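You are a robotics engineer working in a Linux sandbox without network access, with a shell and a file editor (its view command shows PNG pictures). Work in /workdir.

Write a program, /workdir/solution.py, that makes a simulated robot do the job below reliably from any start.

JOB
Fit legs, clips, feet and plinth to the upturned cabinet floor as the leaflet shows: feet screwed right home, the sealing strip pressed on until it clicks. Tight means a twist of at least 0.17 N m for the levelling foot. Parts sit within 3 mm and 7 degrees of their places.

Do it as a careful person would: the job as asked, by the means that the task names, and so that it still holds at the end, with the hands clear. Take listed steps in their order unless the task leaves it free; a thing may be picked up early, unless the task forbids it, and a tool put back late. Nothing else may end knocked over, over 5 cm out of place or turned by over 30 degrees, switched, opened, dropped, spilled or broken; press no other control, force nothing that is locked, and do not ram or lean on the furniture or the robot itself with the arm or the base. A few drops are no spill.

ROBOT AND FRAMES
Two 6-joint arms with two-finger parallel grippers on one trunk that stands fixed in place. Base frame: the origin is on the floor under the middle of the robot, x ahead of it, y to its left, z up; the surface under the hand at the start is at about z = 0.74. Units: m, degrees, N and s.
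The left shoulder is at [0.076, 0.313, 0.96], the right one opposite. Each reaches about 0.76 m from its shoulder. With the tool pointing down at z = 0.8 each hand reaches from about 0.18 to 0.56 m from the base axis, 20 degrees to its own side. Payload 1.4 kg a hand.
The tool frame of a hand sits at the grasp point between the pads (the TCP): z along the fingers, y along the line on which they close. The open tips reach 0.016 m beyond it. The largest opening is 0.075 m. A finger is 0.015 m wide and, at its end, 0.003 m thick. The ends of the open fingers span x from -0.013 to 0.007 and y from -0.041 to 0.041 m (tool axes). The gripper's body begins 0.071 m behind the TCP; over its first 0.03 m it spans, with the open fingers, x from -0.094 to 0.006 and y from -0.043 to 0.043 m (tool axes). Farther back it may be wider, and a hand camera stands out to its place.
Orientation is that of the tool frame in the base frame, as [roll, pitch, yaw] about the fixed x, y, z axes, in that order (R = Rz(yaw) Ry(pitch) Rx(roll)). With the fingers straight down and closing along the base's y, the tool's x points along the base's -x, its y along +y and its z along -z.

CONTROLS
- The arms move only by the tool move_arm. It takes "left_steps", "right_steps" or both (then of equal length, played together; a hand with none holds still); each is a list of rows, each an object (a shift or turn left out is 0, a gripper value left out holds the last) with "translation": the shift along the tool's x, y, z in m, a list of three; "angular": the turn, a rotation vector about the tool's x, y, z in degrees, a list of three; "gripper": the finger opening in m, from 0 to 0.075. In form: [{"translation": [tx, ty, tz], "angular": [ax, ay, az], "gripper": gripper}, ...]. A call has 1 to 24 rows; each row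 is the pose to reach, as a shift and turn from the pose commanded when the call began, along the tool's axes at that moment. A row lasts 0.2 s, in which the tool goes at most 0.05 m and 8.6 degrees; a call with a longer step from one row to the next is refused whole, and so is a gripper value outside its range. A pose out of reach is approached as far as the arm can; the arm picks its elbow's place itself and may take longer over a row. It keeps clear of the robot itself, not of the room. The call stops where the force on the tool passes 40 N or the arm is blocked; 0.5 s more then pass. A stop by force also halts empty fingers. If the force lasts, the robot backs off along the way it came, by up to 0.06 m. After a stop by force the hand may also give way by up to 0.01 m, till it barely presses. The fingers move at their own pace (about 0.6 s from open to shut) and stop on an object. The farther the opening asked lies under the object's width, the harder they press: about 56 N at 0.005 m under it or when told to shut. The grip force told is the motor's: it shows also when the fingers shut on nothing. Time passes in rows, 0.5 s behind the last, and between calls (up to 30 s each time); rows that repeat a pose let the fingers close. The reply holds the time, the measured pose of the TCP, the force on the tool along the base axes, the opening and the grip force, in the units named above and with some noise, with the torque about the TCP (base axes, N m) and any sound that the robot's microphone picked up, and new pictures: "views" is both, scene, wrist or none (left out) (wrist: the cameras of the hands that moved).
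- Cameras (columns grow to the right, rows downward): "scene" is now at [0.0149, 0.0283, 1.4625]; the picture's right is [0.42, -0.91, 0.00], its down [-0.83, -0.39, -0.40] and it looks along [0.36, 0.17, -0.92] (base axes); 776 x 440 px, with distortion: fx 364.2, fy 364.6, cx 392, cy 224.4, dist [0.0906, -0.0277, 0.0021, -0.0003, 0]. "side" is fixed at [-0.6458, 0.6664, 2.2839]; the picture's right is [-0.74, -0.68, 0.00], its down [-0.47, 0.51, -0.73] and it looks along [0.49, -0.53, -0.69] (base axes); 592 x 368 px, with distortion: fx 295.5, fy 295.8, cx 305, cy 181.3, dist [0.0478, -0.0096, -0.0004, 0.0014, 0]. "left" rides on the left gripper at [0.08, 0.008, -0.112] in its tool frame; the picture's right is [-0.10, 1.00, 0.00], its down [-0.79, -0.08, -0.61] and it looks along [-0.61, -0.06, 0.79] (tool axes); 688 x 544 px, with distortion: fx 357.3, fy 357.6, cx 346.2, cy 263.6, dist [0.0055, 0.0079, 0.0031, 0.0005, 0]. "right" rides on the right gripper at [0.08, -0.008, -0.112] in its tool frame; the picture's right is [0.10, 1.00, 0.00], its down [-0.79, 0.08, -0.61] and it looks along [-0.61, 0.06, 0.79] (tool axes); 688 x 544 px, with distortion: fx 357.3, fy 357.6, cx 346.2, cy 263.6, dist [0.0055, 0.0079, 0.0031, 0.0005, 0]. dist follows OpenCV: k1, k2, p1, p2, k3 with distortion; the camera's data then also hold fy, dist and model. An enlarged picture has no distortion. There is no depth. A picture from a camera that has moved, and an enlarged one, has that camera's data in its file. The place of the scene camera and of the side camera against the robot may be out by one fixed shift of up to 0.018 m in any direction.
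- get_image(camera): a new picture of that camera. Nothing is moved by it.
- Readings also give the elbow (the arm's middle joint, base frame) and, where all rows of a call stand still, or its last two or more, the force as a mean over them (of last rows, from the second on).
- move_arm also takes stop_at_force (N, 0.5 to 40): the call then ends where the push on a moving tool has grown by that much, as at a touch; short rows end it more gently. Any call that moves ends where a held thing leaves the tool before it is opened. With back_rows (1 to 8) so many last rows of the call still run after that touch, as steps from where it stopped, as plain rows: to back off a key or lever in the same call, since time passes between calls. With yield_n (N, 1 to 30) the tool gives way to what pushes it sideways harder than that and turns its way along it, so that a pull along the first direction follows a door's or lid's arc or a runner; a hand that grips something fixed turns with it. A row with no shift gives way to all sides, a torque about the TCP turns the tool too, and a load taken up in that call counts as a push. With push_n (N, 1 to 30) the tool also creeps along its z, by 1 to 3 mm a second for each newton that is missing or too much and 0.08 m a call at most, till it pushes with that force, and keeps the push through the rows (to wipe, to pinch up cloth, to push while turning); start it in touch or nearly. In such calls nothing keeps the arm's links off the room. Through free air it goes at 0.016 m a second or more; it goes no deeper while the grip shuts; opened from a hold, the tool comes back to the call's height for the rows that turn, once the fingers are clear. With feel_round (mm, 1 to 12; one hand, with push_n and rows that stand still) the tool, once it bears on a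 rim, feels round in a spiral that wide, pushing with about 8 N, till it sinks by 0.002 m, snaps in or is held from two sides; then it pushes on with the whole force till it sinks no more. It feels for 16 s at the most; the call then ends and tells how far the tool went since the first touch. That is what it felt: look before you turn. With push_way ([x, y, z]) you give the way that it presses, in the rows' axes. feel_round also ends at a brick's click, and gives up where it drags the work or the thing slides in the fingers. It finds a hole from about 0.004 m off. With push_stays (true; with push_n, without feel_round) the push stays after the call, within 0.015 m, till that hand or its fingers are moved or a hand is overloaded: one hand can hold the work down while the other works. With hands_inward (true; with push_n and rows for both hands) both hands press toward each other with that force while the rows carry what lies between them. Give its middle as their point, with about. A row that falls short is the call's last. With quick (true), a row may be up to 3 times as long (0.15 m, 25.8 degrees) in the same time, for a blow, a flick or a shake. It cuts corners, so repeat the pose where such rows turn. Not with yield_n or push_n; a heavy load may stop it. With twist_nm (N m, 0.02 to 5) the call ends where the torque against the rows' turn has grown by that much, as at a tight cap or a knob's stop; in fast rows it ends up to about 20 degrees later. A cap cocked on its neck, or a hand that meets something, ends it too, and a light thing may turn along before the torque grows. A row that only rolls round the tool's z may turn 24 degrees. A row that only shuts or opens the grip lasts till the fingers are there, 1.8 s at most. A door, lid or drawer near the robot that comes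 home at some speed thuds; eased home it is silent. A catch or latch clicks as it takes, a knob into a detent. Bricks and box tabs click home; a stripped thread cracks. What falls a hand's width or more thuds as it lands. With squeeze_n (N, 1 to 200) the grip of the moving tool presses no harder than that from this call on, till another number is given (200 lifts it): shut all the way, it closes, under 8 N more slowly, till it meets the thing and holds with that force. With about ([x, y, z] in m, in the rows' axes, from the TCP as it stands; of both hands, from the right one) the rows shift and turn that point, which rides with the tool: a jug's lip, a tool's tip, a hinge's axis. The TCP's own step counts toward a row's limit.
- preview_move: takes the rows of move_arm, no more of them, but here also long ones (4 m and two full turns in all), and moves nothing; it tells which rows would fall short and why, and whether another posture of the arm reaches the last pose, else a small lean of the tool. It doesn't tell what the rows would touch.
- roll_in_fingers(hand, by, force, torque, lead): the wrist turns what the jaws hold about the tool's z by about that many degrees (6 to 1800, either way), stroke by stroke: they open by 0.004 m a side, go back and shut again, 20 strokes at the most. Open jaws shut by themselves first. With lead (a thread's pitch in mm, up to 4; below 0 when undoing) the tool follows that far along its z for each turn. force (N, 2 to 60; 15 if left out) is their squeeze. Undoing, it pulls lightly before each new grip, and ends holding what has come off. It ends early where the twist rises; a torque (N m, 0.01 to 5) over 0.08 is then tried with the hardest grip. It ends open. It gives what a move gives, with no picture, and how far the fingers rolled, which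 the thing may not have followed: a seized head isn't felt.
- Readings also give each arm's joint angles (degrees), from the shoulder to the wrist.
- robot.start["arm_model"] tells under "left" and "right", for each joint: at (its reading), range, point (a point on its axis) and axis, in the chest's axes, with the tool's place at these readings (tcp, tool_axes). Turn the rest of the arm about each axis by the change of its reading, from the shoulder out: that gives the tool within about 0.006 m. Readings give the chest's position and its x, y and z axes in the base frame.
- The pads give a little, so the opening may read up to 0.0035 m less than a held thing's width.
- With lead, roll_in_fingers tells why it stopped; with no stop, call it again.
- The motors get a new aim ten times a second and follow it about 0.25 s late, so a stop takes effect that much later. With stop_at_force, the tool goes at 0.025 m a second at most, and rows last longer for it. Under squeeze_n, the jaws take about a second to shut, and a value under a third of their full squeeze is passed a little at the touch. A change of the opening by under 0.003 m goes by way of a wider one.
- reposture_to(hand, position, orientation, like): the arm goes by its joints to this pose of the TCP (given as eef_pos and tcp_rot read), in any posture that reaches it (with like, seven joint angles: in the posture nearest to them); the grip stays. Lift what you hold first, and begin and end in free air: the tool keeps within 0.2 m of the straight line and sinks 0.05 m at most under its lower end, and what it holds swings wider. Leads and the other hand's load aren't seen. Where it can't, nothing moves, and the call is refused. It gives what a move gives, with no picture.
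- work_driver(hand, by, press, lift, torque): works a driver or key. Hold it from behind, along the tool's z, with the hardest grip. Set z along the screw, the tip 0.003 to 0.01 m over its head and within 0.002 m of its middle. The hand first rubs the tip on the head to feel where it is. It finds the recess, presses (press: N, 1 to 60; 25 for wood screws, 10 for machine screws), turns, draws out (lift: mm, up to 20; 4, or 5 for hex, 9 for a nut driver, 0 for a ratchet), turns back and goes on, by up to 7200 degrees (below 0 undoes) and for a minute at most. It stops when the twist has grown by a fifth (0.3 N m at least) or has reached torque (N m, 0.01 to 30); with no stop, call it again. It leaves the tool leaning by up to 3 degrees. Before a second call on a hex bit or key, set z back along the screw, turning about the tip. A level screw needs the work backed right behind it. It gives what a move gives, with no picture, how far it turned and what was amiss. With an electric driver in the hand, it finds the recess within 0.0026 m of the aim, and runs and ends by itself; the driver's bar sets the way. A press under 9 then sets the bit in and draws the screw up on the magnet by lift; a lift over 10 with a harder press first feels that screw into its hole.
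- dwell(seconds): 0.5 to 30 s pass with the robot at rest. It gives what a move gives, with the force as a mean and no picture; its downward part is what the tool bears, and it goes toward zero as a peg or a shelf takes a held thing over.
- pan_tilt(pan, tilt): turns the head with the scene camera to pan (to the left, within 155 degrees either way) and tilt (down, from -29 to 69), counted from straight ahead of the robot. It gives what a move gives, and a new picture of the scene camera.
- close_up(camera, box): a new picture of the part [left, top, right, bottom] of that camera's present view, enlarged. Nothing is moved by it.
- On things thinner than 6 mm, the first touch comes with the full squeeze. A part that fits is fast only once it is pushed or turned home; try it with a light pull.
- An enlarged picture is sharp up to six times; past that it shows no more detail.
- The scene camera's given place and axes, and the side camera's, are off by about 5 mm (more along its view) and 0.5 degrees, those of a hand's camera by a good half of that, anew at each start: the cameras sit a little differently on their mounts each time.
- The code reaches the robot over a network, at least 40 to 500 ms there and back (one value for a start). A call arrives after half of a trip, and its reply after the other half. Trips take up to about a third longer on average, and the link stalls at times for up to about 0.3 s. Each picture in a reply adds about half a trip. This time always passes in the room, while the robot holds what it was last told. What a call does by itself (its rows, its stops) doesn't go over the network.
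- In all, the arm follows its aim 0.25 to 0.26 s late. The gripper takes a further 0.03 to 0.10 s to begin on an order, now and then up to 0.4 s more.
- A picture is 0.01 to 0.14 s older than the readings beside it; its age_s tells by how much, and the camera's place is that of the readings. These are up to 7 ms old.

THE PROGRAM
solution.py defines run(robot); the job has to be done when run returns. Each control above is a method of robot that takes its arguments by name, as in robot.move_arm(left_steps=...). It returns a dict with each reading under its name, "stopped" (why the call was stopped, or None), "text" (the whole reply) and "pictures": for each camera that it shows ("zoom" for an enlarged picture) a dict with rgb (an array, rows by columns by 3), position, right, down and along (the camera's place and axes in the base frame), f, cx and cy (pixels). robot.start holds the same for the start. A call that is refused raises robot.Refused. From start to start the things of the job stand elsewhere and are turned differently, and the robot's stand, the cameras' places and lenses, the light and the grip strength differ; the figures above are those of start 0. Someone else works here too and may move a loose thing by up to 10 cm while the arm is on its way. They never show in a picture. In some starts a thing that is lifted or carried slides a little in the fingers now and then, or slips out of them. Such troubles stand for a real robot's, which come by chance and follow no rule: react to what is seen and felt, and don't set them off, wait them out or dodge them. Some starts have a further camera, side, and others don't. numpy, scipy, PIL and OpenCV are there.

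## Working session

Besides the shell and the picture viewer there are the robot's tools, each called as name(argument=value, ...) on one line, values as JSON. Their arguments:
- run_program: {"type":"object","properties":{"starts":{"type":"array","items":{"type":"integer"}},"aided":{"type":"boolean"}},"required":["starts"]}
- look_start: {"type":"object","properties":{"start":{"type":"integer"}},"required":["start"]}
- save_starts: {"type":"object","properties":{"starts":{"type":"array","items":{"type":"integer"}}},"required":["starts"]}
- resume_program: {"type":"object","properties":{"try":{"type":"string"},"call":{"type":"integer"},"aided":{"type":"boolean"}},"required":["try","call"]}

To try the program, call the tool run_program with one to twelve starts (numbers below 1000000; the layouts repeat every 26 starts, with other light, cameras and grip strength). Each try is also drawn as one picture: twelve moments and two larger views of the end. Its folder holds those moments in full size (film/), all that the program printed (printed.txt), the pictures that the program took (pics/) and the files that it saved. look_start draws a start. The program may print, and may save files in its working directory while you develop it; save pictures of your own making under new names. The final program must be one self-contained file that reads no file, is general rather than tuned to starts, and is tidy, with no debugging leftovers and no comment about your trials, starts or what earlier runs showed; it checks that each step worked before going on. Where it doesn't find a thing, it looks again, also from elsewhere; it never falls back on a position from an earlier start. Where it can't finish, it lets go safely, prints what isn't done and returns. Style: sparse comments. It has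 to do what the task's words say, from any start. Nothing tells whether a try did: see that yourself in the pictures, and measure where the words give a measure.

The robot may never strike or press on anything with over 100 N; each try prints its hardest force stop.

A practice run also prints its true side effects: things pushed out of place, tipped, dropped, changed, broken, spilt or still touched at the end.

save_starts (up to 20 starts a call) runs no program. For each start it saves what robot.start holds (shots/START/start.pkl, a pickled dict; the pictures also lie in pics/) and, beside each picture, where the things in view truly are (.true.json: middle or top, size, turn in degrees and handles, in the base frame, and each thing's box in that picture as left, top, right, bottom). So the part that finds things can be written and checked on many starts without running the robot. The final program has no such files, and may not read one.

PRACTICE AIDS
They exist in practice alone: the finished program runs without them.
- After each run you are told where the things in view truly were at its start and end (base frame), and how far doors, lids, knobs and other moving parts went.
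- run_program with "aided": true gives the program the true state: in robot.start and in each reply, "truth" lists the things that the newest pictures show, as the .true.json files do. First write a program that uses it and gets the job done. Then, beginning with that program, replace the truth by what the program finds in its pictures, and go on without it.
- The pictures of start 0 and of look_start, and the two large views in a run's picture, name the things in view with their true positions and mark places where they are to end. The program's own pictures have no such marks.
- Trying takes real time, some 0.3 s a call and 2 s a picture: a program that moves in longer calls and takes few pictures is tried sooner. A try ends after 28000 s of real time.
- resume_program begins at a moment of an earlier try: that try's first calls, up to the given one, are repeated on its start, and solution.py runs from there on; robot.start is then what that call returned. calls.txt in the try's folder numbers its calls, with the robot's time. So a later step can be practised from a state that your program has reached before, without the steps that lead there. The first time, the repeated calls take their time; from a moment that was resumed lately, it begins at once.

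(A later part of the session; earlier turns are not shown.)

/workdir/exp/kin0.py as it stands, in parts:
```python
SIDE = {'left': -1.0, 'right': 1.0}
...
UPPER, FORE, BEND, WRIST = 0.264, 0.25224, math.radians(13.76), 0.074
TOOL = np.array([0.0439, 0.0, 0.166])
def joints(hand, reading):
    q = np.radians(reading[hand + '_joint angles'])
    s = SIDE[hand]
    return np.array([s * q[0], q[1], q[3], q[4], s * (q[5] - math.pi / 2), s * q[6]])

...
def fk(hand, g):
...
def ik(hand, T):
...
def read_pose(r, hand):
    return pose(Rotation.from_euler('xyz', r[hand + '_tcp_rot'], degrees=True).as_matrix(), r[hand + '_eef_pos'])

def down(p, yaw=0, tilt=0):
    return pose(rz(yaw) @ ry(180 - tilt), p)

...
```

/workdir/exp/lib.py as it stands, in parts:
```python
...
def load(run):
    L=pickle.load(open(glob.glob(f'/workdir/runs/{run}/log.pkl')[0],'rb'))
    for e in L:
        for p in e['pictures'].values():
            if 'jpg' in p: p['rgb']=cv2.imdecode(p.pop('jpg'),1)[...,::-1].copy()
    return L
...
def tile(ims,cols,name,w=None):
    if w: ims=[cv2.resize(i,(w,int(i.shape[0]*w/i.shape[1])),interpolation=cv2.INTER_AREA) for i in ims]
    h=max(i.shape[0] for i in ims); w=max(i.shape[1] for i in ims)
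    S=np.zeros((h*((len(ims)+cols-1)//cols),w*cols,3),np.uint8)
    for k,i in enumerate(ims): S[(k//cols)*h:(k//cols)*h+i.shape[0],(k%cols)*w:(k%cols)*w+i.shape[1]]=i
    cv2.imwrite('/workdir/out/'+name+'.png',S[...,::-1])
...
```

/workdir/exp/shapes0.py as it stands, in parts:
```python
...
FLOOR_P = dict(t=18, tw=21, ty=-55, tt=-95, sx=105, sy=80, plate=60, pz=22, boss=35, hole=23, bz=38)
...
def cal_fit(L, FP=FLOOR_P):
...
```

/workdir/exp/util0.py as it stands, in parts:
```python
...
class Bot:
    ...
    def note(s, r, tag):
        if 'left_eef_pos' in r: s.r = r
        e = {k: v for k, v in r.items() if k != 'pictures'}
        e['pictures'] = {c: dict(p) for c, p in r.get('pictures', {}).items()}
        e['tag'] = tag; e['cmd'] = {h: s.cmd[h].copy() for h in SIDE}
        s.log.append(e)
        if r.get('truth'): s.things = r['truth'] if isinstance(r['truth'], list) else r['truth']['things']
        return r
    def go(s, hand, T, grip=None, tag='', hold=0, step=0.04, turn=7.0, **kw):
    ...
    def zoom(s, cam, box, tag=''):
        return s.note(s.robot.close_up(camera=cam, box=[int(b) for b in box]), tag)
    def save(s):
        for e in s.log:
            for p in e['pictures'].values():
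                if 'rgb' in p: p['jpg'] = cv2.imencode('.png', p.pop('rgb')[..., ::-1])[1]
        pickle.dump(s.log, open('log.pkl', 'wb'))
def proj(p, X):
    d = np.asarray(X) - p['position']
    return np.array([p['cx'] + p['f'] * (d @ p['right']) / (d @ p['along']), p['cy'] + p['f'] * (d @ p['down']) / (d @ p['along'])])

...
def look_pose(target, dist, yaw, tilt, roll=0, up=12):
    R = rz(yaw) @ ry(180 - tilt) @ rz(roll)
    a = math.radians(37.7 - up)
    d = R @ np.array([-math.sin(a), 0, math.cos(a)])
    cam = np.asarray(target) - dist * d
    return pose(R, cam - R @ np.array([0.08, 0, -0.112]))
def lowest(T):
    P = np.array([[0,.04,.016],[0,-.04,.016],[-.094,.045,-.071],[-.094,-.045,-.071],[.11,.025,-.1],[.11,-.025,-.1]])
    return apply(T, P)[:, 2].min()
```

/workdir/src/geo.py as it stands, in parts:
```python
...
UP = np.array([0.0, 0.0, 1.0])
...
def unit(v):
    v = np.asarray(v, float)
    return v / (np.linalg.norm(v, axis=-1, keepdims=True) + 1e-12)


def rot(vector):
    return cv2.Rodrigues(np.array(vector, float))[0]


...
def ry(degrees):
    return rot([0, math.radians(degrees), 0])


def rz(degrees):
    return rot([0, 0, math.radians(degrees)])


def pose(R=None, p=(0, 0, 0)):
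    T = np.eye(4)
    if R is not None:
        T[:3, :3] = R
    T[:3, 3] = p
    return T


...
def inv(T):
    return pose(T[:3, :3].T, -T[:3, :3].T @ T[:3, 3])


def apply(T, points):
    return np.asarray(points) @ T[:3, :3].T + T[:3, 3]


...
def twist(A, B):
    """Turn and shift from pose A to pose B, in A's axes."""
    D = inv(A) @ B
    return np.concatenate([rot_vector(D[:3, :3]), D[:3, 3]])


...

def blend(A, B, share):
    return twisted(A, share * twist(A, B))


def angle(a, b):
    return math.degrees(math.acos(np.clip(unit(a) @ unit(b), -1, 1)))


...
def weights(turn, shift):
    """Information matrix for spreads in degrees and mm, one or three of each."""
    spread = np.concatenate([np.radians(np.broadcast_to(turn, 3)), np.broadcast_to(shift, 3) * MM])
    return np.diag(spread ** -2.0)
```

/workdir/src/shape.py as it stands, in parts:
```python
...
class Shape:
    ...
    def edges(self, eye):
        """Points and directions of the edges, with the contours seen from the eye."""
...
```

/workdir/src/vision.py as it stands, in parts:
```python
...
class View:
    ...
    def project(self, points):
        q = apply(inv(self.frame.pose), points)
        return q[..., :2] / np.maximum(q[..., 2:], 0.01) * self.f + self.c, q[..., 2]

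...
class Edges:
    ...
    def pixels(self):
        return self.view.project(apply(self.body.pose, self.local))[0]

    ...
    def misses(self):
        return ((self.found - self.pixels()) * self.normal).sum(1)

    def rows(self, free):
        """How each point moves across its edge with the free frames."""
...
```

View /workdir/out/a.png

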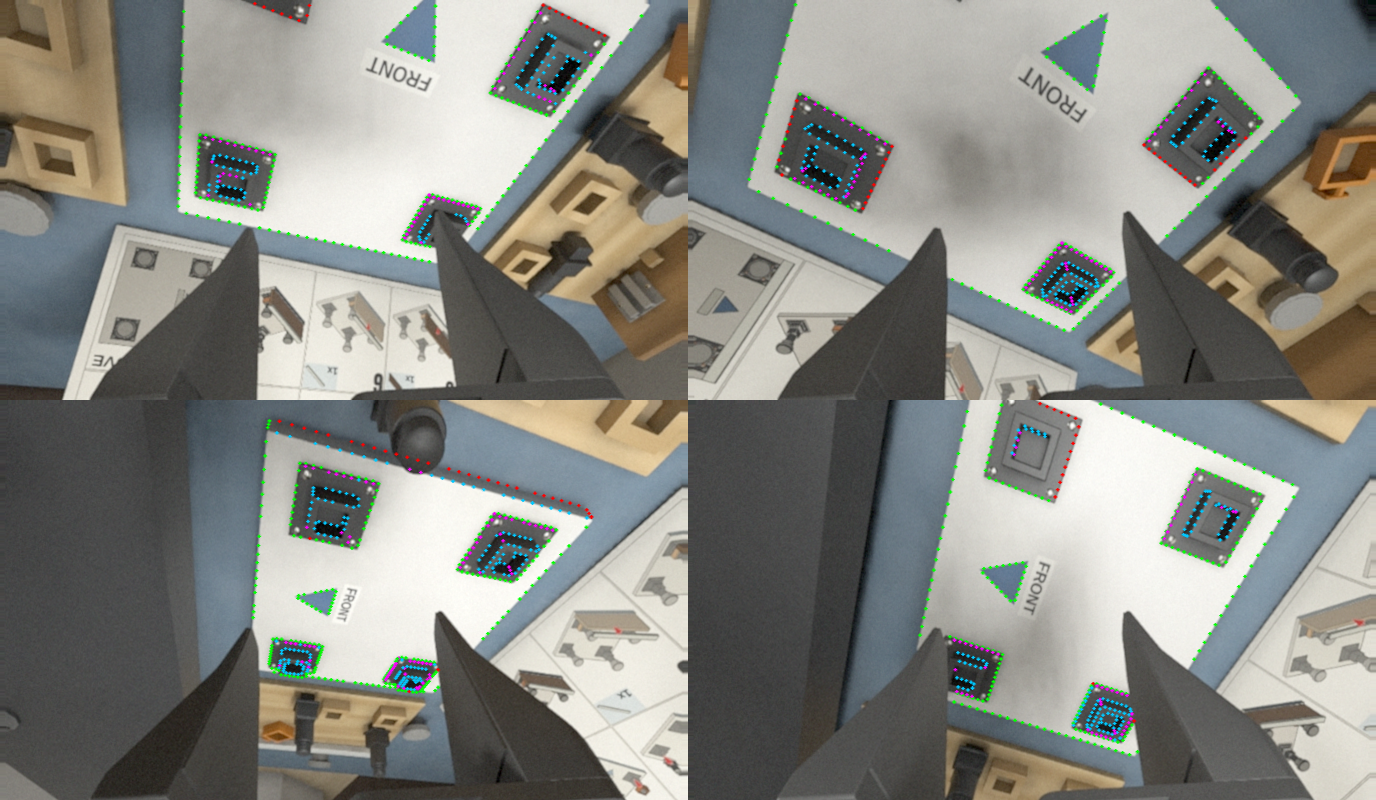

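```bash
cd /workdir && cat >> exp/lib.py <<'EOF'
def shape_step(sets, build, P, keys, extra=('bias',), prior=3.0, quiet=False):
    """sets: list of (traced, free). One GN step for shape parameters, poses marginalised."""
    base=build(P); alt=[build({**P,k:P[k]+1e-3}) for k in keys]
    n=len(keys)+len(extra); H=np.zeros((n,n)); b=np.zeros(n); rs=[]
    for traced,free,bodyset in sets:
        m=6*len(free); A=np.zeros((n+m,n+m)); c=np.zeros(n+m)
        for e in traced:
            miss=e.misses(); J=e.rows(free); K=np.zeros((len(miss),n))
            if e.body in bodyset:
                eye=apply(inv(e.body.pose),e.view.frame.pose[:3,3])
                E=base.edges(eye)[:,:3]; idx=np.linalg.norm(E[None]-e.local[:,None],axis=2).argmin(1)
                p0=e.view.project(apply(e.body.pose,E[idx]))[0]
                for i,a in enumerate(alt):
                    Ea=a.edges(eye)[:,:3]
                    if len(Ea)==len(E): K[:,i]=((e.view.project(apply(e.body.pose,Ea[idx]))[0]-p0)*e.normal).sum(1)*1e3
            px=e.pixels()
            for j,k in enumerate(extra):
                i=len(keys)+j
                if k=='bias': K[:,i]=-np.clip(e.change[:,0],-1,1)
                if k=='f%': K[:,i]=((px-e.view.c)*e.normal).sum(1)/100
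                if k=='cx': K[:,i]=e.normal[:,0]
                if k=='cy': K[:,i]=e.normal[:,1]
                if k=='k1%': q=(px-e.view.c)/e.view.f; K[:,i]=((px-e.view.c)*e.normal).sum(1)*(q**2).sum(1)/100
            w=e.trust/(1+(miss/1.2)**2)**2; JJ=np.hstack([K,J]); A+=JJ.T@(JJ*w[:,None]); c+=JJ.T@(w*miss); rs.append(miss[e.trust>0.3])
        for i,f in enumerate(free):
            o=slice(n+6*i,n+6*i+6); A[o,o]+=f.weight; c[o]+=f.weight@twist(f.local,f.prior)
        if m:
            X=np.linalg.solve(A[n:,n:],np.c_[A[n:,:n],c[n:]])
            H+=A[:n,:n]-A[:n,n:]@X[:,:n]; b+=c[:n]-A[:n,n:]@X[:,n]
        else: H+=A; b+=c
    H+=np.eye(n)/prior**2; d=np.linalg.solve(H,b); sd=np.sqrt(np.diag(np.linalg.inv(H)))
    P={**P,**{k:P[k]+x for k,x in zip(keys,d)}}
    if not quiet: print('mad %.3f'%np.median(abs(np.concatenate(rs))),' '.join('%s=%.2f(%.2f)'%(k,P.get(k,x),s) for k,x,s in zip(list(keys)+list(extra),d,sd)))
    return P
EOF
python3 - <<'EOF'
exec(open('/workdir/exp/lib.py').read())
for run in ('005_start7','005_start5'):
  L=load(run)
  O=cal_fit(L)
  for h in SIDE:
    sets=[(o['tr'],[o['cam']],[o['bodies'][0]]) for o in O if o['h']==h]
    shape_step(sets,floor_shape,FLOOR_P,['tw','ty','tt','sx','sy','plate','pz','boss','hole','bz'],('bias','f%','cx','cy','k1%'))
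    shape_step(sets,floor_shape,FLOOR_P,['tw','ty','tt','sx','sy','plate','pz','boss','hole','bz'],('bias',))
EOF
```

```text
mad 0.321 tw=21.86(0.15) ty=-55.07(0.07) tt=-94.97(0.24) sx=105.20(0.04) sy=80.16(0.04) plate=61.56(0.12) pz=21.18(0.12) boss=35.49(0.07) hole=22.88(0.08) bz=37.39(0.12) bias=0.10(0.06) f%=-0.21(0.24) cx=0.04(0.19) cy=-0.14(0.69) k1%=0.08(0.13)
mad 0.321 tw=21.85(0.15) ty=-55.05(0.07) tt=-94.93(0.23) sx=105.20(0.04) sy=80.15(0.03) plate=61.54(0.12) pz=21.17(0.12) boss=35.49(0.07) hole=22.88(0.08) bz=37.38(0.11) bias=0.09(0.06)
mad 0.286 tw=21.83(0.21) ty=-55.07(0.10) tt=-94.95(0.30) sx=105.08(0.05) sy=80.07(0.04) plate=61.16(0.12) pz=21.51(0.12) boss=35.36(0.08) hole=23.03(0.10) bz=37.50(0.11) bias=-0.06(0.06) f%=-0.16(0.23) cx=-0.29(0.23) cy=-0.87(0.99) k1%=0.15(0.15)
mad 0.286 tw=21.82(0.20) ty=-55.03(0.09) tt=-94.91(0.30) sx=105.07(0.04) sy=80.06(0.04) plate=61.16(0.11) pz=21.51(0.12) boss=35.37(0.08) hole=23.03(0.10) bz=37.50(0.10) bias=-0.06(0.06)
mad 0.335 tw=21.84(0.16) ty=-55.06(0.08) tt=-94.88(0.24) sx=105.10(0.04) sy=80.10(0.04) plate=61.32(0.11) pz=21.32(0.11) boss=35.42(0.07) hole=22.99(0.08) bz=37.48(0.10) bias=-0.04(0.06) f%=-0.07(0.24) cx=0.16(0.18) cy=0.58(0.77) k1%=0.05(0.13)
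mad 0.335 tw=21.82(0.16) ty=-55.06(0.07) tt=-94.86(0.24) sx=105.09(0.04) sy=80.09(0.03) plate=61.28(0.11) pz=21.33(0.11) boss=35.42(0.07) hole=22.98(0.08) bz=37.47(0.10) bias=-0.06(0.06)
mad 0.280 tw=21.89(0.22) ty=-55.06(0.11) tt=-95.09(0.34) sx=105.13(0.05) sy=80.03(0.04) plate=61.03(0.11) pz=21.76(0.11) boss=35.39(0.08) hole=22.92(0.11) bz=37.59(0.10) bias=0.06(0.06) f%=0.09(0.24) cx=-1.19(0.30) cy=-0.48(1.32) k1%=0.45(0.20)
mad 0.280 tw=21.91(0.22) ty=-54.91(0.11) tt=-95.07(0.34) sx=105.06(0.05) sy=80.04(0.04) plate=61.06(0.11) pz=21.82(0.11) boss=35.40(0.08) hole=22.92(0.11) bz=37.65(0.10) bias=0.09(0.06)
```

```bash
cd /workdir && sed -i "s/^FLOOR_P = .*/FLOOR_P = dict(t=18, tw=22, ty=-55, tt=-95, sx=105, sy=80, plate=61.6, pz=21.3, boss=35.4, hole=23, bz=37.6)/" exp/shapes0.py && cat > exp/cal1.py <<'EOF'
exec(open('/workdir/exp/lib.py').read())
D=[]
for run in ('005_start7','005_start5'):
  L=load(run); O=cal_fit(L)
  P=FLOOR_P
  P=shape_step([(o['tr'],[o['cam']],[o['bodies'][0]]) for o in O],floor_shape,P,['tw','ty','tt','sx','sy','plate','pz','boss','hole','bz'],('bias',))
  for o in O:
    i=[k for k,e in enumerate(L) if e is o['e']][0]
    D.append(dict(run=run,h=o['h'],g=joints(o['h'],o['e']),T=o['T'],C=o['C'],Ct=o['cam'].pose,S=o['cam'].spread,cmd=o['e']['cmd'][o['h']],prev=L[i-1]['cmd'][o['h']],sup=o['sup'],F=o['e'][o['h']+'_ft_force'],M=o['e'][o['h']+'_moment']))
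pickle.dump(D,open('/workdir/out/cal.pkl','wb'))
EOF
python3 exp/cal1.py; cat > exp/cal2.py <<'EOF'
exec(open('/workdir/exp/lib.py').read())
from scipy.optimize import least_squares
D=pickle.load(open('/workdir/out/cal.pkl','rb'))
for run in ('005_start7','005_start5'):
 for h in SIDE:
  d=[x for x in D if x['run']==run and x['h']==h]
  for x in d:
    x['gm']=ik(h,x['T'])[0]; x['gc']=ik(h,x['cmd'])[0]; x['dir']=np.sign(x['gc']-ik(h,blend(x['prev'],x['cmd'],0.9))[0])
  def model(p,x):
    return pose(rz(p[15]),p[12:15]*1e-3)@fk(h,x['gm']+np.radians(p[:6]))@inv(x['T'])@x['C']@pose(rot(np.radians(p[6:9])),p[9:12]*1e-3)
  def res(p):
    return np.concatenate([np.linalg.cholesky(np.linalg.inv(x['S']*0.2+np.linalg.inv(weights(0.1,0.3)))).T@twist(x['Ct'],model(p,x)) for x in d]+[p/np.array([3]*6+[.4]*3+[3]*3+[.4,.4,.3,.3])])
  r=least_squares(res,np.zeros(16)); print(run,h,r.x.round(2),'cost',round(r.cost))
  E=np.array([np.degrees(ik(h,inv(pose(rz(r.x[15]),r.x[12:15]*1e-3))@x['Ct']@inv(inv(x['T'])@x['C']@pose(rot(np.radians(r.x[6:9])),r.x[9:12]*1e-3)))[0]-x['gm'])-r.x[:6] for x in d])
  tw=np.array([twist(x['Ct']@inv(x['C'])@x['T'],model(r.x,x)@inv(x['C'])@x['T']) for x in d])
  print('  joint resid sd',E.std(0),' tcp resid',np.degrees(tw[:,:3]).std(0),tw[:,3:].std(0)*1e3)
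  Dn=np.array([x['dir'] for x in d]); print('  backlash slope',(E*Dn).mean(0)/ (1-Dn.mean(0)**2))
  lag=np.array([np.degrees(x['gm']-x['gc']) for x in d]); print('  lag*dir',(lag*Dn).mean(0),(lag*Dn).std(0),'mean',(lag-Dn*(lag*Dn).mean(0)).mean(0))
  if run=='005_start7' and h=='left':
    for x,e,l in list(zip(d,E,lag))[:14]: print(np.degrees(x['gm']).round(0),x['dir'],e.round(2),l.round(2))
EOF
python3 exp/cal2.py
```

```text
mad 0.181 tw=22.01(0.10) ty=-55.06(0.05) tt=-95.14(0.17) sx=105.18(0.02) sy=80.10(0.02) plate=62.04(0.06) pz=20.93(0.07) boss=35.55(0.05) hole=22.98(0.06) bz=37.41(0.07) bias=0.11(0.04)
mad 0.207 tw=22.08(0.10) ty=-55.02(0.06) tt=-95.20(0.17) sx=105.14(0.02) sy=80.09(0.02) plate=62.01(0.06) pz=21.06(0.06) boss=35.51(0.05) hole=23.01(0.06) bz=37.46(0.06) bias=0.10(0.04)
005_start7 left [ 1.97 -0.2   0.49  2.89 -1.51  1.72 -0.03  0.   -0.02  0.39 -1.07  0.77  1.24  1.44 -0.58 -2.55] cost 221
  joint resid sd [0.144 0.163 0.191 0.159 0.108 0.145]  tcp resid [0.142 0.149 0.193] [0.71  0.582 0.338]
  backlash slope [-0.081 -0.015 -0.015 -0.054 -0.04  -0.065]
  lag*dir [-0.079 -0.194 -0.179 -0.394 -0.343 -0.642] [0.118 0.198 0.236 0.245 0.193 0.374] mean [ 0.017  0.037 -0.053  0.005 -0.049  0.06 ]
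[-36.  17.  93.  67.  -8. -65.] [-1.  1. -1.  1. -1. -1.] [-0.11 -0.03 -0.02  0.13  0.14 -0.02] [-0.   -0.48  0.94 -0.91  0.27  0.32]
[-22.  18. 101.  62.   1. -66.] [ 1.  1.  1. -1.  1. -1.] [-0.02  0.03 -0.18  0.14  0.02 -0.03] [ 0.13  0.01 -0.4   0.54 -0.5   0.47]
[  7. -21. 128.  66.  19.  72.] [ 1. -1.  1.  1.  1.  1.] [-0.    0.1  -0.05  0.    0.03 -0.02] [-0.11 -0.14  0.04 -0.57 -0.41 -0.88]
[-35.  14.  95.  78.  -3.  26.] [-1.  1. -1.  1. -1. -1.] [ 0.13 -0.14  0.05 -0.37 -0.01 -0.01] [ 0.32 -0.04 -0.09 -0.57  0.33  0.79]
[-23.   7. 114.  53.  13.  80.] [ 1.  1.  1. -1.  1.  1.] [-0.15  0.22 -0.24  0.2  -0.22 -0.03] [ 0.15 -0.06 -0.06  0.4  -0.31 -0.33]
[ -7.  -5. 101.  79.  17.  70.] [ 1. -1. -1.  1.  1. -1.] [-0.08 -0.06  0.04  0.09 -0.1   0.08] [-0.3  -0.02  0.04 -0.26 -0.43  0.27]
[-17.  32.  85.  73.   9. -37.] [-1.  1. -1.  1.  1. -1.] [ 0.01  0.12 -0.27 -0.06 -0.09  0.05] [ 0.09 -0.47  0.18 -0.44 -0.44  0.45]
[-16.  32.  75.  83.  11. -45.] [ 1.  1. -1.  1.  1. -1.] [-0.18  0.11 -0.26 -0.01 -0.08  0.05] [-0.12 -0.44  0.23 -0.48 -0.47  0.58]
[-33.  12. 107.  61.   0.  55.] [-1. -1.  1. -1. -1.  1.] [ 0.24  0.05 -0.03 -0.07  0.06 -0.1 ] [-0.04  0.23 -0.15  0.37  0.29 -0.61]
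[-16.  12.  93.  75.   8. -61.] [ 1. -1.  1.  1.  1. -1.] [-0.07  0.01  0.14 -0.14  0.06  0.4 ] [-0.09  0.3  -0.25 -0.3  -0.39  1.56]
[-15.   6.  96.  75.   8. -89.] [-1. -1.  1.  1. -1. -1.] [-0.19  0.22 -0.22  0.17  0.05  0.03] [ 0.04  0.29 -0.34  0.01 -0.27  0.77]
[-28.   3. 118.  47.   3.  19.] [-1. -1.  1. -1.  1.  1.] [ 0.22  0.08 -0.09  0.24 -0.   -0.04] [ 0.07  0.29 -0.34  0.68 -0.08 -0.7 ]
[-23.   6.  94.  79.   1.  25.] [ 1.  1. -1.  1. -1.  1.] [-0.16 -0.29  0.25 -0.18  0.11 -0.07] [ 0.01 -0.08 -0.21  0.09  0.34 -0.65]
[ -15.   12.   90.   79.   16. -110.] [-1. -1.  1. -1.  1. -1.] [ 0.1  -0.16  0.27 -0.02 -0.02  0.02] [ 0.02  0.57 -0.6   0.67 -0.61  0.84]
005_start7 right [ 1.09  0.3   0.57 -1.45  1.06  1.1  -0.08 -0.05  0.02  0.17  0.98 -4.72 -0.56  0.93  0.06 -1.15] cost 225
  joint resid sd [0.126 0.161 0.324 0.221 0.134 0.169]  tcp resid [0.129 0.162 0.154] [0.897 0.936 1.144]
  backlash slope [-0.025 -0.006  0.073  0.015  0.051 -0.051]
  lag*dir [ 0.029 -0.398 -0.346 -0.518 -0.536 -0.635] [0.134 0.188 0.358 0.358 0.163 0.428] mean [ 0.003 -0.001 -0.068  0.102  0.064 -0.119]
005_start5 left [ 0.51 -0.01  0.19  1.23 -1.45  1.13 -0.41  0.07  0.09 -0.58  0.1   3.54  0.51  0.65 -0.26 -1.07] cost 167
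  joint resid sd [0.121 0.133 0.184 0.17  0.106 0.133]  tcp resid [0.121 0.129 0.155] [0.624 0.688 0.394]
  backlash slope [-0.077 -0.025 -0.    -0.082 -0.067 -0.053]
  lag*dir [-0.042 -0.282 -0.188 -0.4   -0.471 -0.564] [0.083 0.165 0.249 0.239 0.218 0.26 ] mean [ 0.048 -0.001 -0.017  0.049  0.093  0.014]
005_start5 right [ 1.16  0.19  0.24 -0.83  2.44 -2.43  0.29  0.    0.04 -1.91  3.42  1.66 -0.14 -0.07 -0.13 -0.45] cost 109
  joint resid sd [0.114 0.224 0.514 0.299 0.093 0.061]  tcp resid [0.092 0.093 0.121] [0.503 0.938 0.854]
  backlash slope [-0.017 -0.092 -0.071  0.044 -0.065 -0.031]
  lag*dir [ 0.001 -0.065  0.208 -0.527 -0.478 -0.505] [0.06  0.534 1.176 0.672 0.135 0.109] mean [-0.03   0.138 -0.207  0.333 -0.076  0.002]
```

```bash
cd /workdir && sed -i "s/^FLOOR_P = .*/FLOOR_P = dict(t=18, tw=22, ty=-55, tt=-95, sx=105, sy=80, plate=62, pz=21, boss=35.5, hole=23, bz=37.5)/" exp/shapes0.py && python3 exp/cal1.py; cat > exp/cal2.py <<'EOF'
exec(open('/workdir/exp/lib.py').read())
from scipy.optimize import least_squares
D=pickle.load(open('/workdir/out/cal.pkl','rb'))
def fk2(hand,g,L):
    out = np.array([math.cos(g[0]), math.sin(g[0]), 0.0]); n = np.cross(UP, out)
    d = lambda t: math.sin(t) * out + math.cos(t) * UP
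    sh = np.array([0.06, -0.3 * SIDE[hand], 0.96]) + (0.02+L[0]) * out+L[4]*n
    el = sh + (UPPER+L[1]) * d(g[1]); w4 = el + (FORE+L[2]) * d(g[1] + g[2] - BEND)
    a = d(g[1] + g[2] + g[3]); w = w4 + (WRIST+L[3]) * a
    R = np.stack([np.cross(n, a), n, a], 1) @ rot([g[4], 0, 0]) @ rot([0, 0, g[5]])
    return pose(R, w + R @ TOOL),(sh,el,w4,w,n,R)
def torque(hand,g):
    T,(sh,el,w4,w,n,R)=fk2(hand,g,np.zeros(5))
    ms=[((sh+el)/2,1.3),((el+w4)/2,1.0),((w4+w)/2,0.5),(w+R@[0.005,0,0.05],0.9)]
    t=lambda o,ax,k:sum(np.cross(p-o,[0,0,-9.8*m])@ax for p,m in ms[k:])
    return np.array([0,t(sh,n,0),t(el,n,1),t(w4,n,2),t(w,np.cross(n,w-w4)/WRIST,3),t(w,R[:,2],3)])
groups=dict(off=[3]*6,mr=[.4]*3,mp=[3]*3,floor=[.35,.35,.3,.3],base=[10]*3,tilt=[1]*2,len=[5]*5,flex=[0.5]*6,back=[.2]*6)
for use in (['base'],['base','tilt'],['len'],['flex'],['flex','back'],['flex','back','base','tilt','len']):
 print('==',use)
 for run in ('005_start7','005_start5'):
  for h in SIDE:
   d=[x for x in D if x['run']==run and x['h']==h]
   for x in d:
    x['gm']=ik(h,x['T'])[0]; x['gc']=ik(h,x['cmd'])[0]; x['dir']=np.sign(x['gc']-ik(h,blend(x['prev'],x['cmd'],0.9))[0]); x['tau']=torque(h,x['gm'])
    x['W']=np.linalg.cholesky(np.linalg.inv(x['S']*0.2+np.linalg.inv(weights(0.1,0.3)))).T
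   names=['off','mr','mp','floor']+use; sg=np.concatenate([groups[k] for k in names])
   def un(p):
    q={k:np.zeros(len(v)) for k,v in groups.items()}; i=0
    for k in names: q[k]=p[i:i+len(q[k])]; i+=len(q[k])
    return q
   def model(q,x):
    c=np.array([0.4,0.18,0.75]); B=pose(None,[0.06,-0.3*SIDE[h],0.92])
    return pose(rz(q['floor'][3]),c+q['floor'][:3]*1e-3)@pose(None,-c)@B@pose(rot(np.radians([*q['tilt'],0])),q['base']*1e-3)@inv(B)@fk2(h,x['gm']+np.radians(q['off']+q['flex']*x['tau']+q['back']*x['dir']),q['len']*1e-3)[0]@inv(x['T'])@x['C']@pose(rot(np.radians(q['mr'])),q['mp']*1e-3)
   def res(p):
    q=un(p); return np.concatenate([x['W']@twist(x['Ct'],model(q,x)) for x in d]+[p/sg])
   r=least_squares(res,np.zeros(len(sg))); q=un(r.x)
   tw=np.array([twist(x['Ct']@inv(x['C'])@x['T'],model(q,x)@inv(x['C'])@x['T']) for x in d])
   print(run[-1],h[0],'cost',round(r.cost),'tcp',(tw[:,3:].std(0)*1e3).round(2),' '.join(k+str(q[k].round(2)) for k in (use+['off','mp'])))
EOF
python3 exp/cal2.py
```

```text
mad 0.168 tw=22.00(0.10) ty=-55.06(0.05) tt=-95.13(0.16) sx=105.18(0.02) sy=80.11(0.02) plate=62.23(0.06) pz=20.72(0.07) boss=35.54(0.05) hole=23.00(0.06) bz=37.38(0.07) bias=0.11(0.04)
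mad 0.206 tw=22.09(0.10) ty=-55.02(0.06) tt=-95.21(0.17) sx=105.15(0.02) sy=80.10(0.02) plate=62.24(0.06) pz=20.84(0.06) boss=35.51(0.05) hole=23.02(0.06) bz=37.43(0.06) bias=0.11(0.03)
== ['base']
7 l cost 146 tcp [0.65 0.52 0.32] base[15.78 -0.64 -3.41] off[-0.85 -0.46  0.38  3.22 -1.51  1.41] mp[ 0.57 -0.06 -0.11]
7 r cost 204 tcp [0.98 0.9  1.1 ] base[-8.28  2.33 -1.83] off[-0.39  0.31  0.36 -1.13  1.02  0.71] mp[ 0.02  1.36 -5.96]
5 l cost 146 tcp [0.56 0.61 0.41] base[ 6.52  0.19 -2.59] off[-0.67 -0.12 -0.04  1.57 -1.45  1.  ] mp[-0.61  0.66  3.11]
5 r cost 107 tcp [0.5  0.93 0.84] base[-1.8   0.77 -4.88] off[ 0.66  0.    0.15 -0.55  2.42 -2.48] mp[-1.89  5.69 -0.55]
== ['base', 'tilt']
7 l cost 145 tcp [0.66 0.52 0.32] base[15.66 -0.71 -3.35] tilt[0.01 0.13] off[-0.85 -0.58  0.39  3.21 -1.54  1.4 ] mp[ 0.57 -0.04 -0.14]
7 r cost 78 tcp [0.75 0.52 0.34] base[-5.21 -0.37 -3.29] tilt[-0.67 -0.85] off[-0.2   0.34  0.08 -0.79  0.12  1.13] mp[-0.43  1.37 -5.78]
5 l cost 144 tcp [0.56 0.61 0.4 ] base[ 6.42  0.3  -2.58] tilt[0.05 0.17] off[-0.68 -0.3  -0.05  1.58 -1.44  0.99] mp[-0.62  0.67  3.06]
5 r cost 86 tcp [0.46 0.93 0.59] base[ 0.86 -1.24 -4.89] tilt[-0.62 -0.57] off[ 0.72 -0.09  0.08 -0.54  1.64 -2.11] mp[-1.71  5.87 -0.98]
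== ['len']
7 l cost 319 tcp [1.04 0.92 0.46] len[ 11.06   2.08   0.76 -10.13  -0.65] off[ 0.28 -0.32  0.68  2.82 -1.5   1.76] mp[ 0.35 -8.38 10.51]
7 r cost 207 tcp [0.92 0.93 1.11] len[ 0.85 -2.91 -1.46 -2.22 -0.21] off[ 0.37  0.48  0.63 -1.55  1.04  0.68] mp[ 0.29  1.89 -6.57]
5 l cost 167 tcp [0.73 0.57 0.4 ] len[ 4.84  1.3  -0.27 -4.14  0.61] off[-0.51 -0.06  0.32  1.16 -1.45  0.95] mp[-0.5  -2.78  7.72]
5 r cost 103 tcp [0.5  0.91 0.79] len[-4.98  0.73  2.08  4.38 -3.47] off[ 1.24  0.23  0.2  -0.79  2.4  -2.3 ] mp[-2.2   6.03 -0.91]
== ['flex']
7 l cost 525 tcp [1.08 0.82 0.68] flex[ 0.   -0.16  0.21  0.61 -0.54  0.1 ] off[ 0.11  2.28 -2.99  3.83 -1.45  1.86] mp[-0.15 -3.66  4.41]
7 r cost 201 tcp [0.82 1.07 0.94] flex[ 0.    0.05  1.26 -0.74  0.38  0.14] off[ 0.34 -0.49 -5.14 -1.25  1.    0.71] mp[ 0.26  0.79 -4.97]
5 l cost 186 tcp [0.63 0.68 0.43] flex[ 0.   -0.05  0.29  0.87  0.19  0.09] off[-0.38  1.   -2.49  1.9  -1.46  0.92] mp[-0.39 -1.01  5.43]
5 r cost 109 tcp [0.47 0.97 0.82] flex[-0.    0.01  0.28 -0.05  0.79  0.04] off[ 0.86  0.06 -1.16 -0.61  2.46 -2.44] mp[-1.75  2.71  1.32]
== ['flex', 'back']
7 l cost 417 tcp [0.93 0.64 0.69] flex[-0.   -0.15  0.41  0.4  -0.66  0.03] back[-0.16 -0.03  0.01 -0.09 -0.07 -0.08] off[ 0.1   2.4  -4.21  3.94 -1.43  1.88] mp[-0.05 -3.72  4.11]
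7 r cost 189 tcp [0.8  0.99 0.93] flex[-0.    0.08  1.22 -0.75  0.29  0.16] back[-0.04 -0.07 -0.05 -0.05 -0.04 -0.08] off[ 0.36 -0.7  -4.97 -1.27  1.04  0.67] mp[ 0.26  0.81 -5.55]
5 l cost 119 tcp [0.46 0.61 0.26] flex[ 0.   -0.04  0.38  0.68 -0.18  0.1 ] back[-0.12 -0.05  0.02 -0.02 -0.05 -0.05] off[-0.42  1.15 -2.99  1.77 -1.48  0.96] mp[-0.49 -0.58  4.49]
5 r cost 84 tcp [0.4  0.87 0.71] flex[-0.    0.04  0.16 -0.1   0.32  0.01] back[-0.04 -0.11 -0.04 -0.03 -0.15 -0.05] off[ 0.87 -0.15 -0.56 -0.51  2.44 -2.47] mp[-1.93  2.91  0.9 ]
== ['flex', 'back', 'base', 'tilt', 'len']
7 l cost 64 tcp [0.42 0.29 0.26] flex[0.   0.04 0.11 0.88 0.37 0.06] back[-0.11 -0.05  0.   -0.03 -0.09 -0.08] base[16.34 -0.75 -3.62] tilt[-0.11 -0.27] len[-0.27  0.17 -0.18  0.73 -0.04] off[-0.88 -0.39 -0.38  3.43 -1.45  1.38] mp[ 0.71 -0.34 -0.04]
7 r cost 58 tcp [0.65 0.52 0.29] flex[0.   0.03 0.04 0.26 0.38 0.09] back[ 0.   -0.07 -0.    0.   -0.03 -0.08] base[-6.28 -2.06 -2.14] tilt[-0.48 -1.11] len[ 0.55  0.65  0.75 -0.03 -1.45] off[-0.03  0.48 -0.22 -0.85  0.07  1.32] mp[-0.52  0.2  -4.46]
5 l cost 67 tcp [0.37 0.47 0.17] flex[0.   0.01 0.07 0.79 0.42 0.1 ] back[-0.11 -0.06 -0.01 -0.04 -0.06 -0.05] base[ 5.31 -0.21 -2.23] tilt[-0.09 -0.25] len[ 0.12  0.02  0.72 -1.11  0.86] off[-0.75  0.18 -0.48  1.55 -1.5   0.94] mp[-0.66 -0.3   3.99]
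5 r cost 53 tcp [0.28 0.75 0.41] flex[ 0.    0.02 -0.14  0.17  0.15 -0.02] back[-0.06 -0.08 -0.   -0.01 -0.15 -0.04] base[-7.57 -5.97 -1.36] tilt[-0.42 -0.92] len[ 7.45  0.86  0.02  0.16 -5.88] off[ 1.    0.2   0.84 -0.42  1.49 -1.86] mp[-2.71  3.17  2.35]
```

```bash
cd /workdir && cat > exp/e3.py <<'EOF'
def run(robot):
    b = Bot(robot)
    th = list(b.things)
    F = [t for t in th if t['name'] == 'cabinet floor'][0]
    rng = np.random.default_rng(1)
    b.go('right', down([0.3, -0.36, 1.0], -10))
    if abs(F['centre'][0] - 0.352) < 0.002:
        b.go('left', down([0.15, 0.6, 1.0], 70))
        p = b.note(robot.get_image(camera='scene'), 'scene')['pictures']['scene']
        for R, P in ((rz(20) @ ry(115), [0.47, 0.25, 1.0]), (rz(20) @ ry(115) @ rz(90), [0.47, 0.25, 1.0]), (rz(20) @ ry(115) @ rz(-90), [0.47, 0.25, 1.0]), (rz(-50) @ ry(115) @ rz(-90), [0.36, 0.15, 1.0]), (rz(-90) @ ry(115) @ rz(-130), [0.30, 0.13, 1.0])):
            T = pose(R, P); print(ik('left', T))
            if ik('left', T)[1] < 0: continue
            b.note(robot.reposture_to(hand='left', position=list(P), orientation=list(Rotation.from_matrix(R).as_euler('xyz', degrees=True))), 'rep')
            b.cmd['left'] = read_pose(b.r, 'left')
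            for g in (0.075, 0.02):
                b.go('left', T, grip=g, hold=5, views='wrist', tag='grip')
                c = proj(p, apply(T, [-0.01, 0, -0.07])); w = 120
                b.zoom('scene', [c[0] - w, c[1] - w * .57, c[0] + w, c[1] + w * .57], 'gripzoom')
        b.go('left', down([0.3, 0.4, 1.0], 0), grip=0.075)
    for hand in ('left', 'right'):
        if hand == 'right': b.go('left', down([0.15, 0.6, 1.0], 70))
        seen = set()
        for t in th:
            if (t['centre'][1] > 0.2) != (hand == 'left') or t['name'] in ('cabinet floor',): continue
            key = (t['name'], t['tilt'] // 30)
            if key in seen: continue
            seen.add(key)
            tgs = [np.array(t['centre'])]
            if t['name'] in ('plinth', 'sealing strip'):
                tgs = [tgs[0] + s * rz(t['yaw'])[:, 0] * (0.105 if t['name'] == 'plinth' else 0.14) for s in (-1, 1)]
            for tg in tgs:
                dirs = []
                for k in range(600):
                    T = look_pose(tg, rng.uniform(0.2, 0.27) + 0.1 * (t['name'] == 'parts board'), rng.uniform(-180, 180), rng.uniform(-35, 45), 0, up=rng.uniform(10, 25))
                    if ik(hand, T)[1] < 4 or lowest(T) < 0.875 or T[0, 3] > F['centre'][0] + 0.09: continue
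                    if min(ik(hand, blend(b.cmd[hand], T, s))[1] for s in np.linspace(0, 1, 12)) < 1: continue
                    if apply(T,[.1,0,-.1])[0] < 0.2 or abs(T[1,3]-0.15) > 0.5: continue
                    d = unit(apply(T, [0.08, 0, -0.112]) - tg)
                    if any(angle(d, e) < 38 for e in dirs): continue
                    dirs.append(d)
                    r = b.go(hand, T, views='wrist', tag='part ' + t['name'], hold=2)
                    c = proj(r['pictures'][hand], tg); w = 130
                    if t['name'] != 'parts board':
                        b.zoom(hand, [max(0, c[0] - w), max(0, c[1] - w * .79), c[0] + w, max(0, c[1] - w * .79) + w * 1.58], 'zoom ' + t['name'])
                    b.log[-1]['target'] = t
                    if len(dirs) == 3: break
    b.save()
EOF
cat src/geo.py exp/kin0.py exp/util0.py exp/e3.py > solution.py; sed -i 's/^def blend(A, B, share):/def blend(A, B, share):/' solution.py
```

```text
(no output)
```

run_program(starts=[0,7,15], aided=true)

```text
start 0: the program crashed; ended at 38 s after 31 calls; force stops 0; side effects: none; picture: runs/006_start0/film.png
truly, at the start (base frame, m): cabinet floor middle [0.352, 0.265, 0.759], turned -88.0 degrees; cabinet leg middle [0.529, 0.561, 0.787], turned 120.0 degrees; plinth clip middle [0.212, 0.585, 0.762], turned -68.0 degrees; cabinet leg middle [0.469, 0.013, 0.799], turned -153.0 degrees; plinth clip middle [0.197, 0.08, 0.758], turned 91.0 degrees; cabinet leg middle [0.407, 0.442, 0.76], turned 108.0 degrees; cabinet leg middle [0.285, 0.043, 0.8], turned 146.0 degrees; plinth middle [0.32, 0.663, 0.802], turned -179.0 degrees; levelling foot middle [0.324, 0.725, 0.755], turned 2.0 degrees; levelling foot middle [0.355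, -0.203, 0.755], turned 159.0 degrees; levelling foot middle [0.361, 0.6, 0.767], turned -4.0 degrees; levelling foot middle [0.203, 0.0, 0.767], turned 112.0 degrees; sealing strip middle [0.308, -0.14, 0.759], turned 1.0 degrees; parts board middle [0.307, -0.055, 0.755], turned -89.0 degrees; parts board middle [0.321, 0.581, 0.756], turned -89.0 degrees
truly, at the end (base frame, m): cabinet floor middle [0.352, 0.265, 0.759], turned -88.0 degrees; cabinet leg middle [0.529, 0.561, 0.787], turned 120.0 degrees; plinth clip middle [0.212, 0.585, 0.762], turned -68.0 degrees; cabinet leg middle [0.469, 0.013, 0.799], turned -153.0 degrees; plinth clip middle [0.197, 0.08, 0.758], turned 91.0 degrees; cabinet leg middle [0.407, 0.442, 0.76], turned 108.0 degrees; cabinet leg middle [0.285, 0.043, 0.8], turned 146.0 degrees; plinth middle [0.32, 0.663, 0.802], turned -179.0 degrees; levelling foot middle [0.324, 0.725, 0.755], turned 2.0 degrees; levelling foot middle [0.355, -0.203, 0.755], turned 159.0 degrees; levelling foot middle [0.361, 0.6, 0.767], turned -4.0 degrees; levelling foot middle [0.203, 0.0, 0.767], turned 112.0 degrees; sealing strip middle [0.308, -0.14, 0.759], turned 1.0 degrees; parts board middle [0.321, 0.581, 0.756], turned -89.0 degrees; parts board middle [0.307, -0.055, 0.755], turned -89.0 degrees; leaflet middle [0.619, 0.274, 0.873], turned -88.0 degrees
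(array([-0.32098618, -0.0868512 ,  2.20065106, -0.00631291, -0.59781939,
       -0.32312111]), np.float64(48.91198186815259))
(array([-0.46614936,  0.03914123,  2.23203058, -0.10317523, -0.72038909,
        1.14910457]), np.float64(46.7247457375845))
(array([-0.23307061, -0.18827884,  2.46422713, -0.1959904 , -0.52163328,
       -1.8421151 ]), np.float64(12.454579333715543))
(array([-0.02756502, -0.28770087,  2.50824931, -0.03726071,  0.74497299,
       -1.12624551]), np.float64(31.28790054156776))
(array([-0.02786738,  0.07539004,  2.16403882,  0.84248072,  1.13363211,
       -0.76399321]), np.float64(23.047664708002266))
Traceback (most recent call last):
  File "solution.py", line 263, in run
    b.zoom(hand, [max(0, c[0] - w), max(0, c[1] - w * .79), c[0] + w, max(0, c[1] - w * .79) + w * 1.58], 'zoom ' + t['name'])
    ~~~~~~^^^^^^^^^^^^^^^^^^^^^^^^^^^^^^^^^^^^^^^^^^^^^^^^^^^^^^^^^^^^^^^^^^^^^^^^^^^^^^^^^^^^^^^^^^^^^^^^^^^^^^^^^^^^^^^^^^^^
  File "solution.py", line 200, in zoom
    return s.note(s.robot.close_up(camera=cam, box=[int(b) for b in box]), tag)
                  ~~~~~~~~~~~~~~~~^^^^^^^^^^^^^^^^^^^^^^^^^^^^^^^^^^^^^^^
Refused: 674 is not a number from 0 to 544

start 7: the program ran to its end; ended at 143 s after 55 calls; force stops 0; side effects: none; picture: runs/006_start7/film.png
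truly, at the start (base frame, m): cabinet floor middle [0.346, 0.151, 0.759], turned -88.0 degrees; cabinet leg middle [0.433, 0.431, 0.768], turned 12.0 degrees; plinth clip middle [0.211, 0.364, 0.762], turned 131.0 degrees; cabinet leg middle [0.447, -0.127, 0.799], turned 162.0 degrees; plinth clip middle [0.28, -0.195, 0.762], turned -40.0 degrees; cabinet leg middle [0.283, 0.347, 0.799], turned 97.0 degrees; cabinet leg middle [0.308, -0.064, 0.799], turned 1.0 degrees; plinth middle [0.325, 0.552, 0.802], turned 180.0 degrees; levelling foot middle [0.563, 0.422, 0.755], turned 133.0 degrees; levelling foot middle [0.521, -0.121, 0.755], turned -76.0 degrees; levelling foot middle [0.316, 0.457, 0.767], turned -94.0 degrees; levelling foot middle [0.389, -0.311, 0.761], turned 75.0 degrees; sealing strip middle [0.343, -0.255, 0.759], turned 2.0 degrees; parts board middle [0.325, 0.47, 0.756], turned -90.0 degrees; parts board middle [0.34, -0.17, 0.755], turned -88.0 degrees
truly, at the end (base frame, m): cabinet floor middle [0.346, 0.151, 0.759], turned -88.0 degrees; cabinet leg middle [0.433, 0.431, 0.768], turned 12.0 degrees; plinth clip middle [0.211, 0.364, 0.762], turned 131.0 degrees; cabinet leg middle [0.447, -0.127, 0.799], turned 162.0 degrees; plinth clip middle [0.28, -0.195, 0.762], turned -40.0 degrees; cabinet leg middle [0.283, 0.347, 0.799], turned 97.0 degrees; cabinet leg middle [0.308, -0.064, 0.799], turned 1.0 degrees; plinth middle [0.325, 0.552, 0.802], turned 180.0 degrees; levelling foot middle [0.563, 0.422, 0.755], turned 133.0 degrees; levelling foot middle [0.521, -0.121, 0.755], turned -76.0 degrees; levelling foot middle [0.316, 0.457, 0.767], turned -94.0 degrees; levelling foot middle [0.389, -0.311, 0.761], turned 75.0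 degrees; sealing strip middle [0.343, -0.255, 0.759], turned 2.0 degrees; parts board middle [0.34, -0.17, 0.755], turned -88.0 degrees; parts board middle [0.325, 0.47, 0.756], turned -90.0 degrees

start 15: the program ran to its end; ended at 111 s after 51 calls; force stops 0; side effects: none; picture: runs/006_start15/film.png
truly, at the start (base frame, m): cabinet floor middle [0.439, 0.095, 0.759], turned -174.0 degrees; cabinet leg middle [0.585, 0.31, 0.799], turned -136.0 degrees; plinth clip middle [0.313, 0.388, 0.762], turned -46.0 degrees; cabinet leg middle [0.668, -0.128, 0.756], turned 89.0 degrees; plinth clip middle [0.369, -0.205, 0.762], turned -87.0 degrees; cabinet leg middle [0.461, 0.249, 0.767], turned 76.0 degrees; cabinet leg middle [0.395, -0.14, 0.799], turned -108.0 degrees; plinth middle [0.412, 0.615, 0.754], turned 5.0 degrees; levelling foot middle [0.607, 0.47, 0.762], turned 100.0 degrees; levelling foot middle [0.619, -0.192, 0.762], turned 136.0 degrees; levelling foot middle [0.485, 0.316, 0.767], turned 0.0 degrees; levelling foot middle [0.509, -0.202, 0.767], turned -35.0 degrees; sealing strip middle [0.414, -0.389, 0.747], turned -5.0 degrees; parts board middle [0.422, -0.211, 0.755], turned -91.0 degrees; parts board middle [0.425, 0.42, 0.756], turned -90.0 degrees
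truly, at the end (base frame, m): cabinet floor middle [0.439, 0.095, 0.759], turned -174.0 degrees; cabinet leg middle [0.585, 0.31, 0.799], turned -136.0 degrees; plinth clip middle [0.313, 0.388, 0.762], turned -46.0 degrees; cabinet leg middle [0.668, -0.128, 0.756], turned 89.0 degrees; plinth clip middle [0.369, -0.205, 0.762], turned -87.0 degrees; cabinet leg middle [0.461, 0.249, 0.767], turned 76.0 degrees; cabinet leg middle [0.395, -0.14, 0.799], turned -108.0 degrees; plinth middle [0.412, 0.615, 0.754], turned 5.0 degrees; levelling foot middle [0.607, 0.47, 0.762], turned 100.0 degrees; levelling foot middle [0.619, -0.192, 0.762], turned 136.0 degrees; levelling foot middle [0.485, 0.316, 0.767], turned 0.0 degrees; levelling foot middle [0.509, -0.202, 0.767], turned -35.0 degrees; sealing strip middle [0.414, -0.389, 0.747], turned -5.0 degrees; parts board middle [0.422, -0.211, 0.755], turned -91.0 degrees; parts board middle [0.425, 0.42, 0.756], turned -90.0 degrees
```

```bash
cd /workdir && ls runs/006_start0/pics | grep png | tr '\n' ' '; Z=$(ls runs/006_start0/pics/*zoom.png); python3 - <<'EOF'
exec(open('/workdir/exp/lib.py').read())
fs=sorted(glob.glob('/workdir/runs/006_start0/pics/*zoom.png'))
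g=lambda f,k=.6:(255*(cv2.imread(f)[...,::-1]/255.)**k).astype(np.uint8)
tile([g(fs[i]) for i in (0,2,4,6,8,9)],2,'a')
EOF
```

```text
000_left.png 000_right.png 000_scene.png 000_side.png 003_scene.png 005_left.png 006_zoom.png 007_left.png 009_zoom.png 011_left.png 012_zoom.png 013_left.png 015_zoom.png 017_left.png 018_zoom.png 019_left.png 021_zoom.png 023_left.png 024_zoom.png 025_left.png 027_zoom.png 029_left.png 030_zoom.png 031_left.png 033_zoom.png 035_left.png 
```

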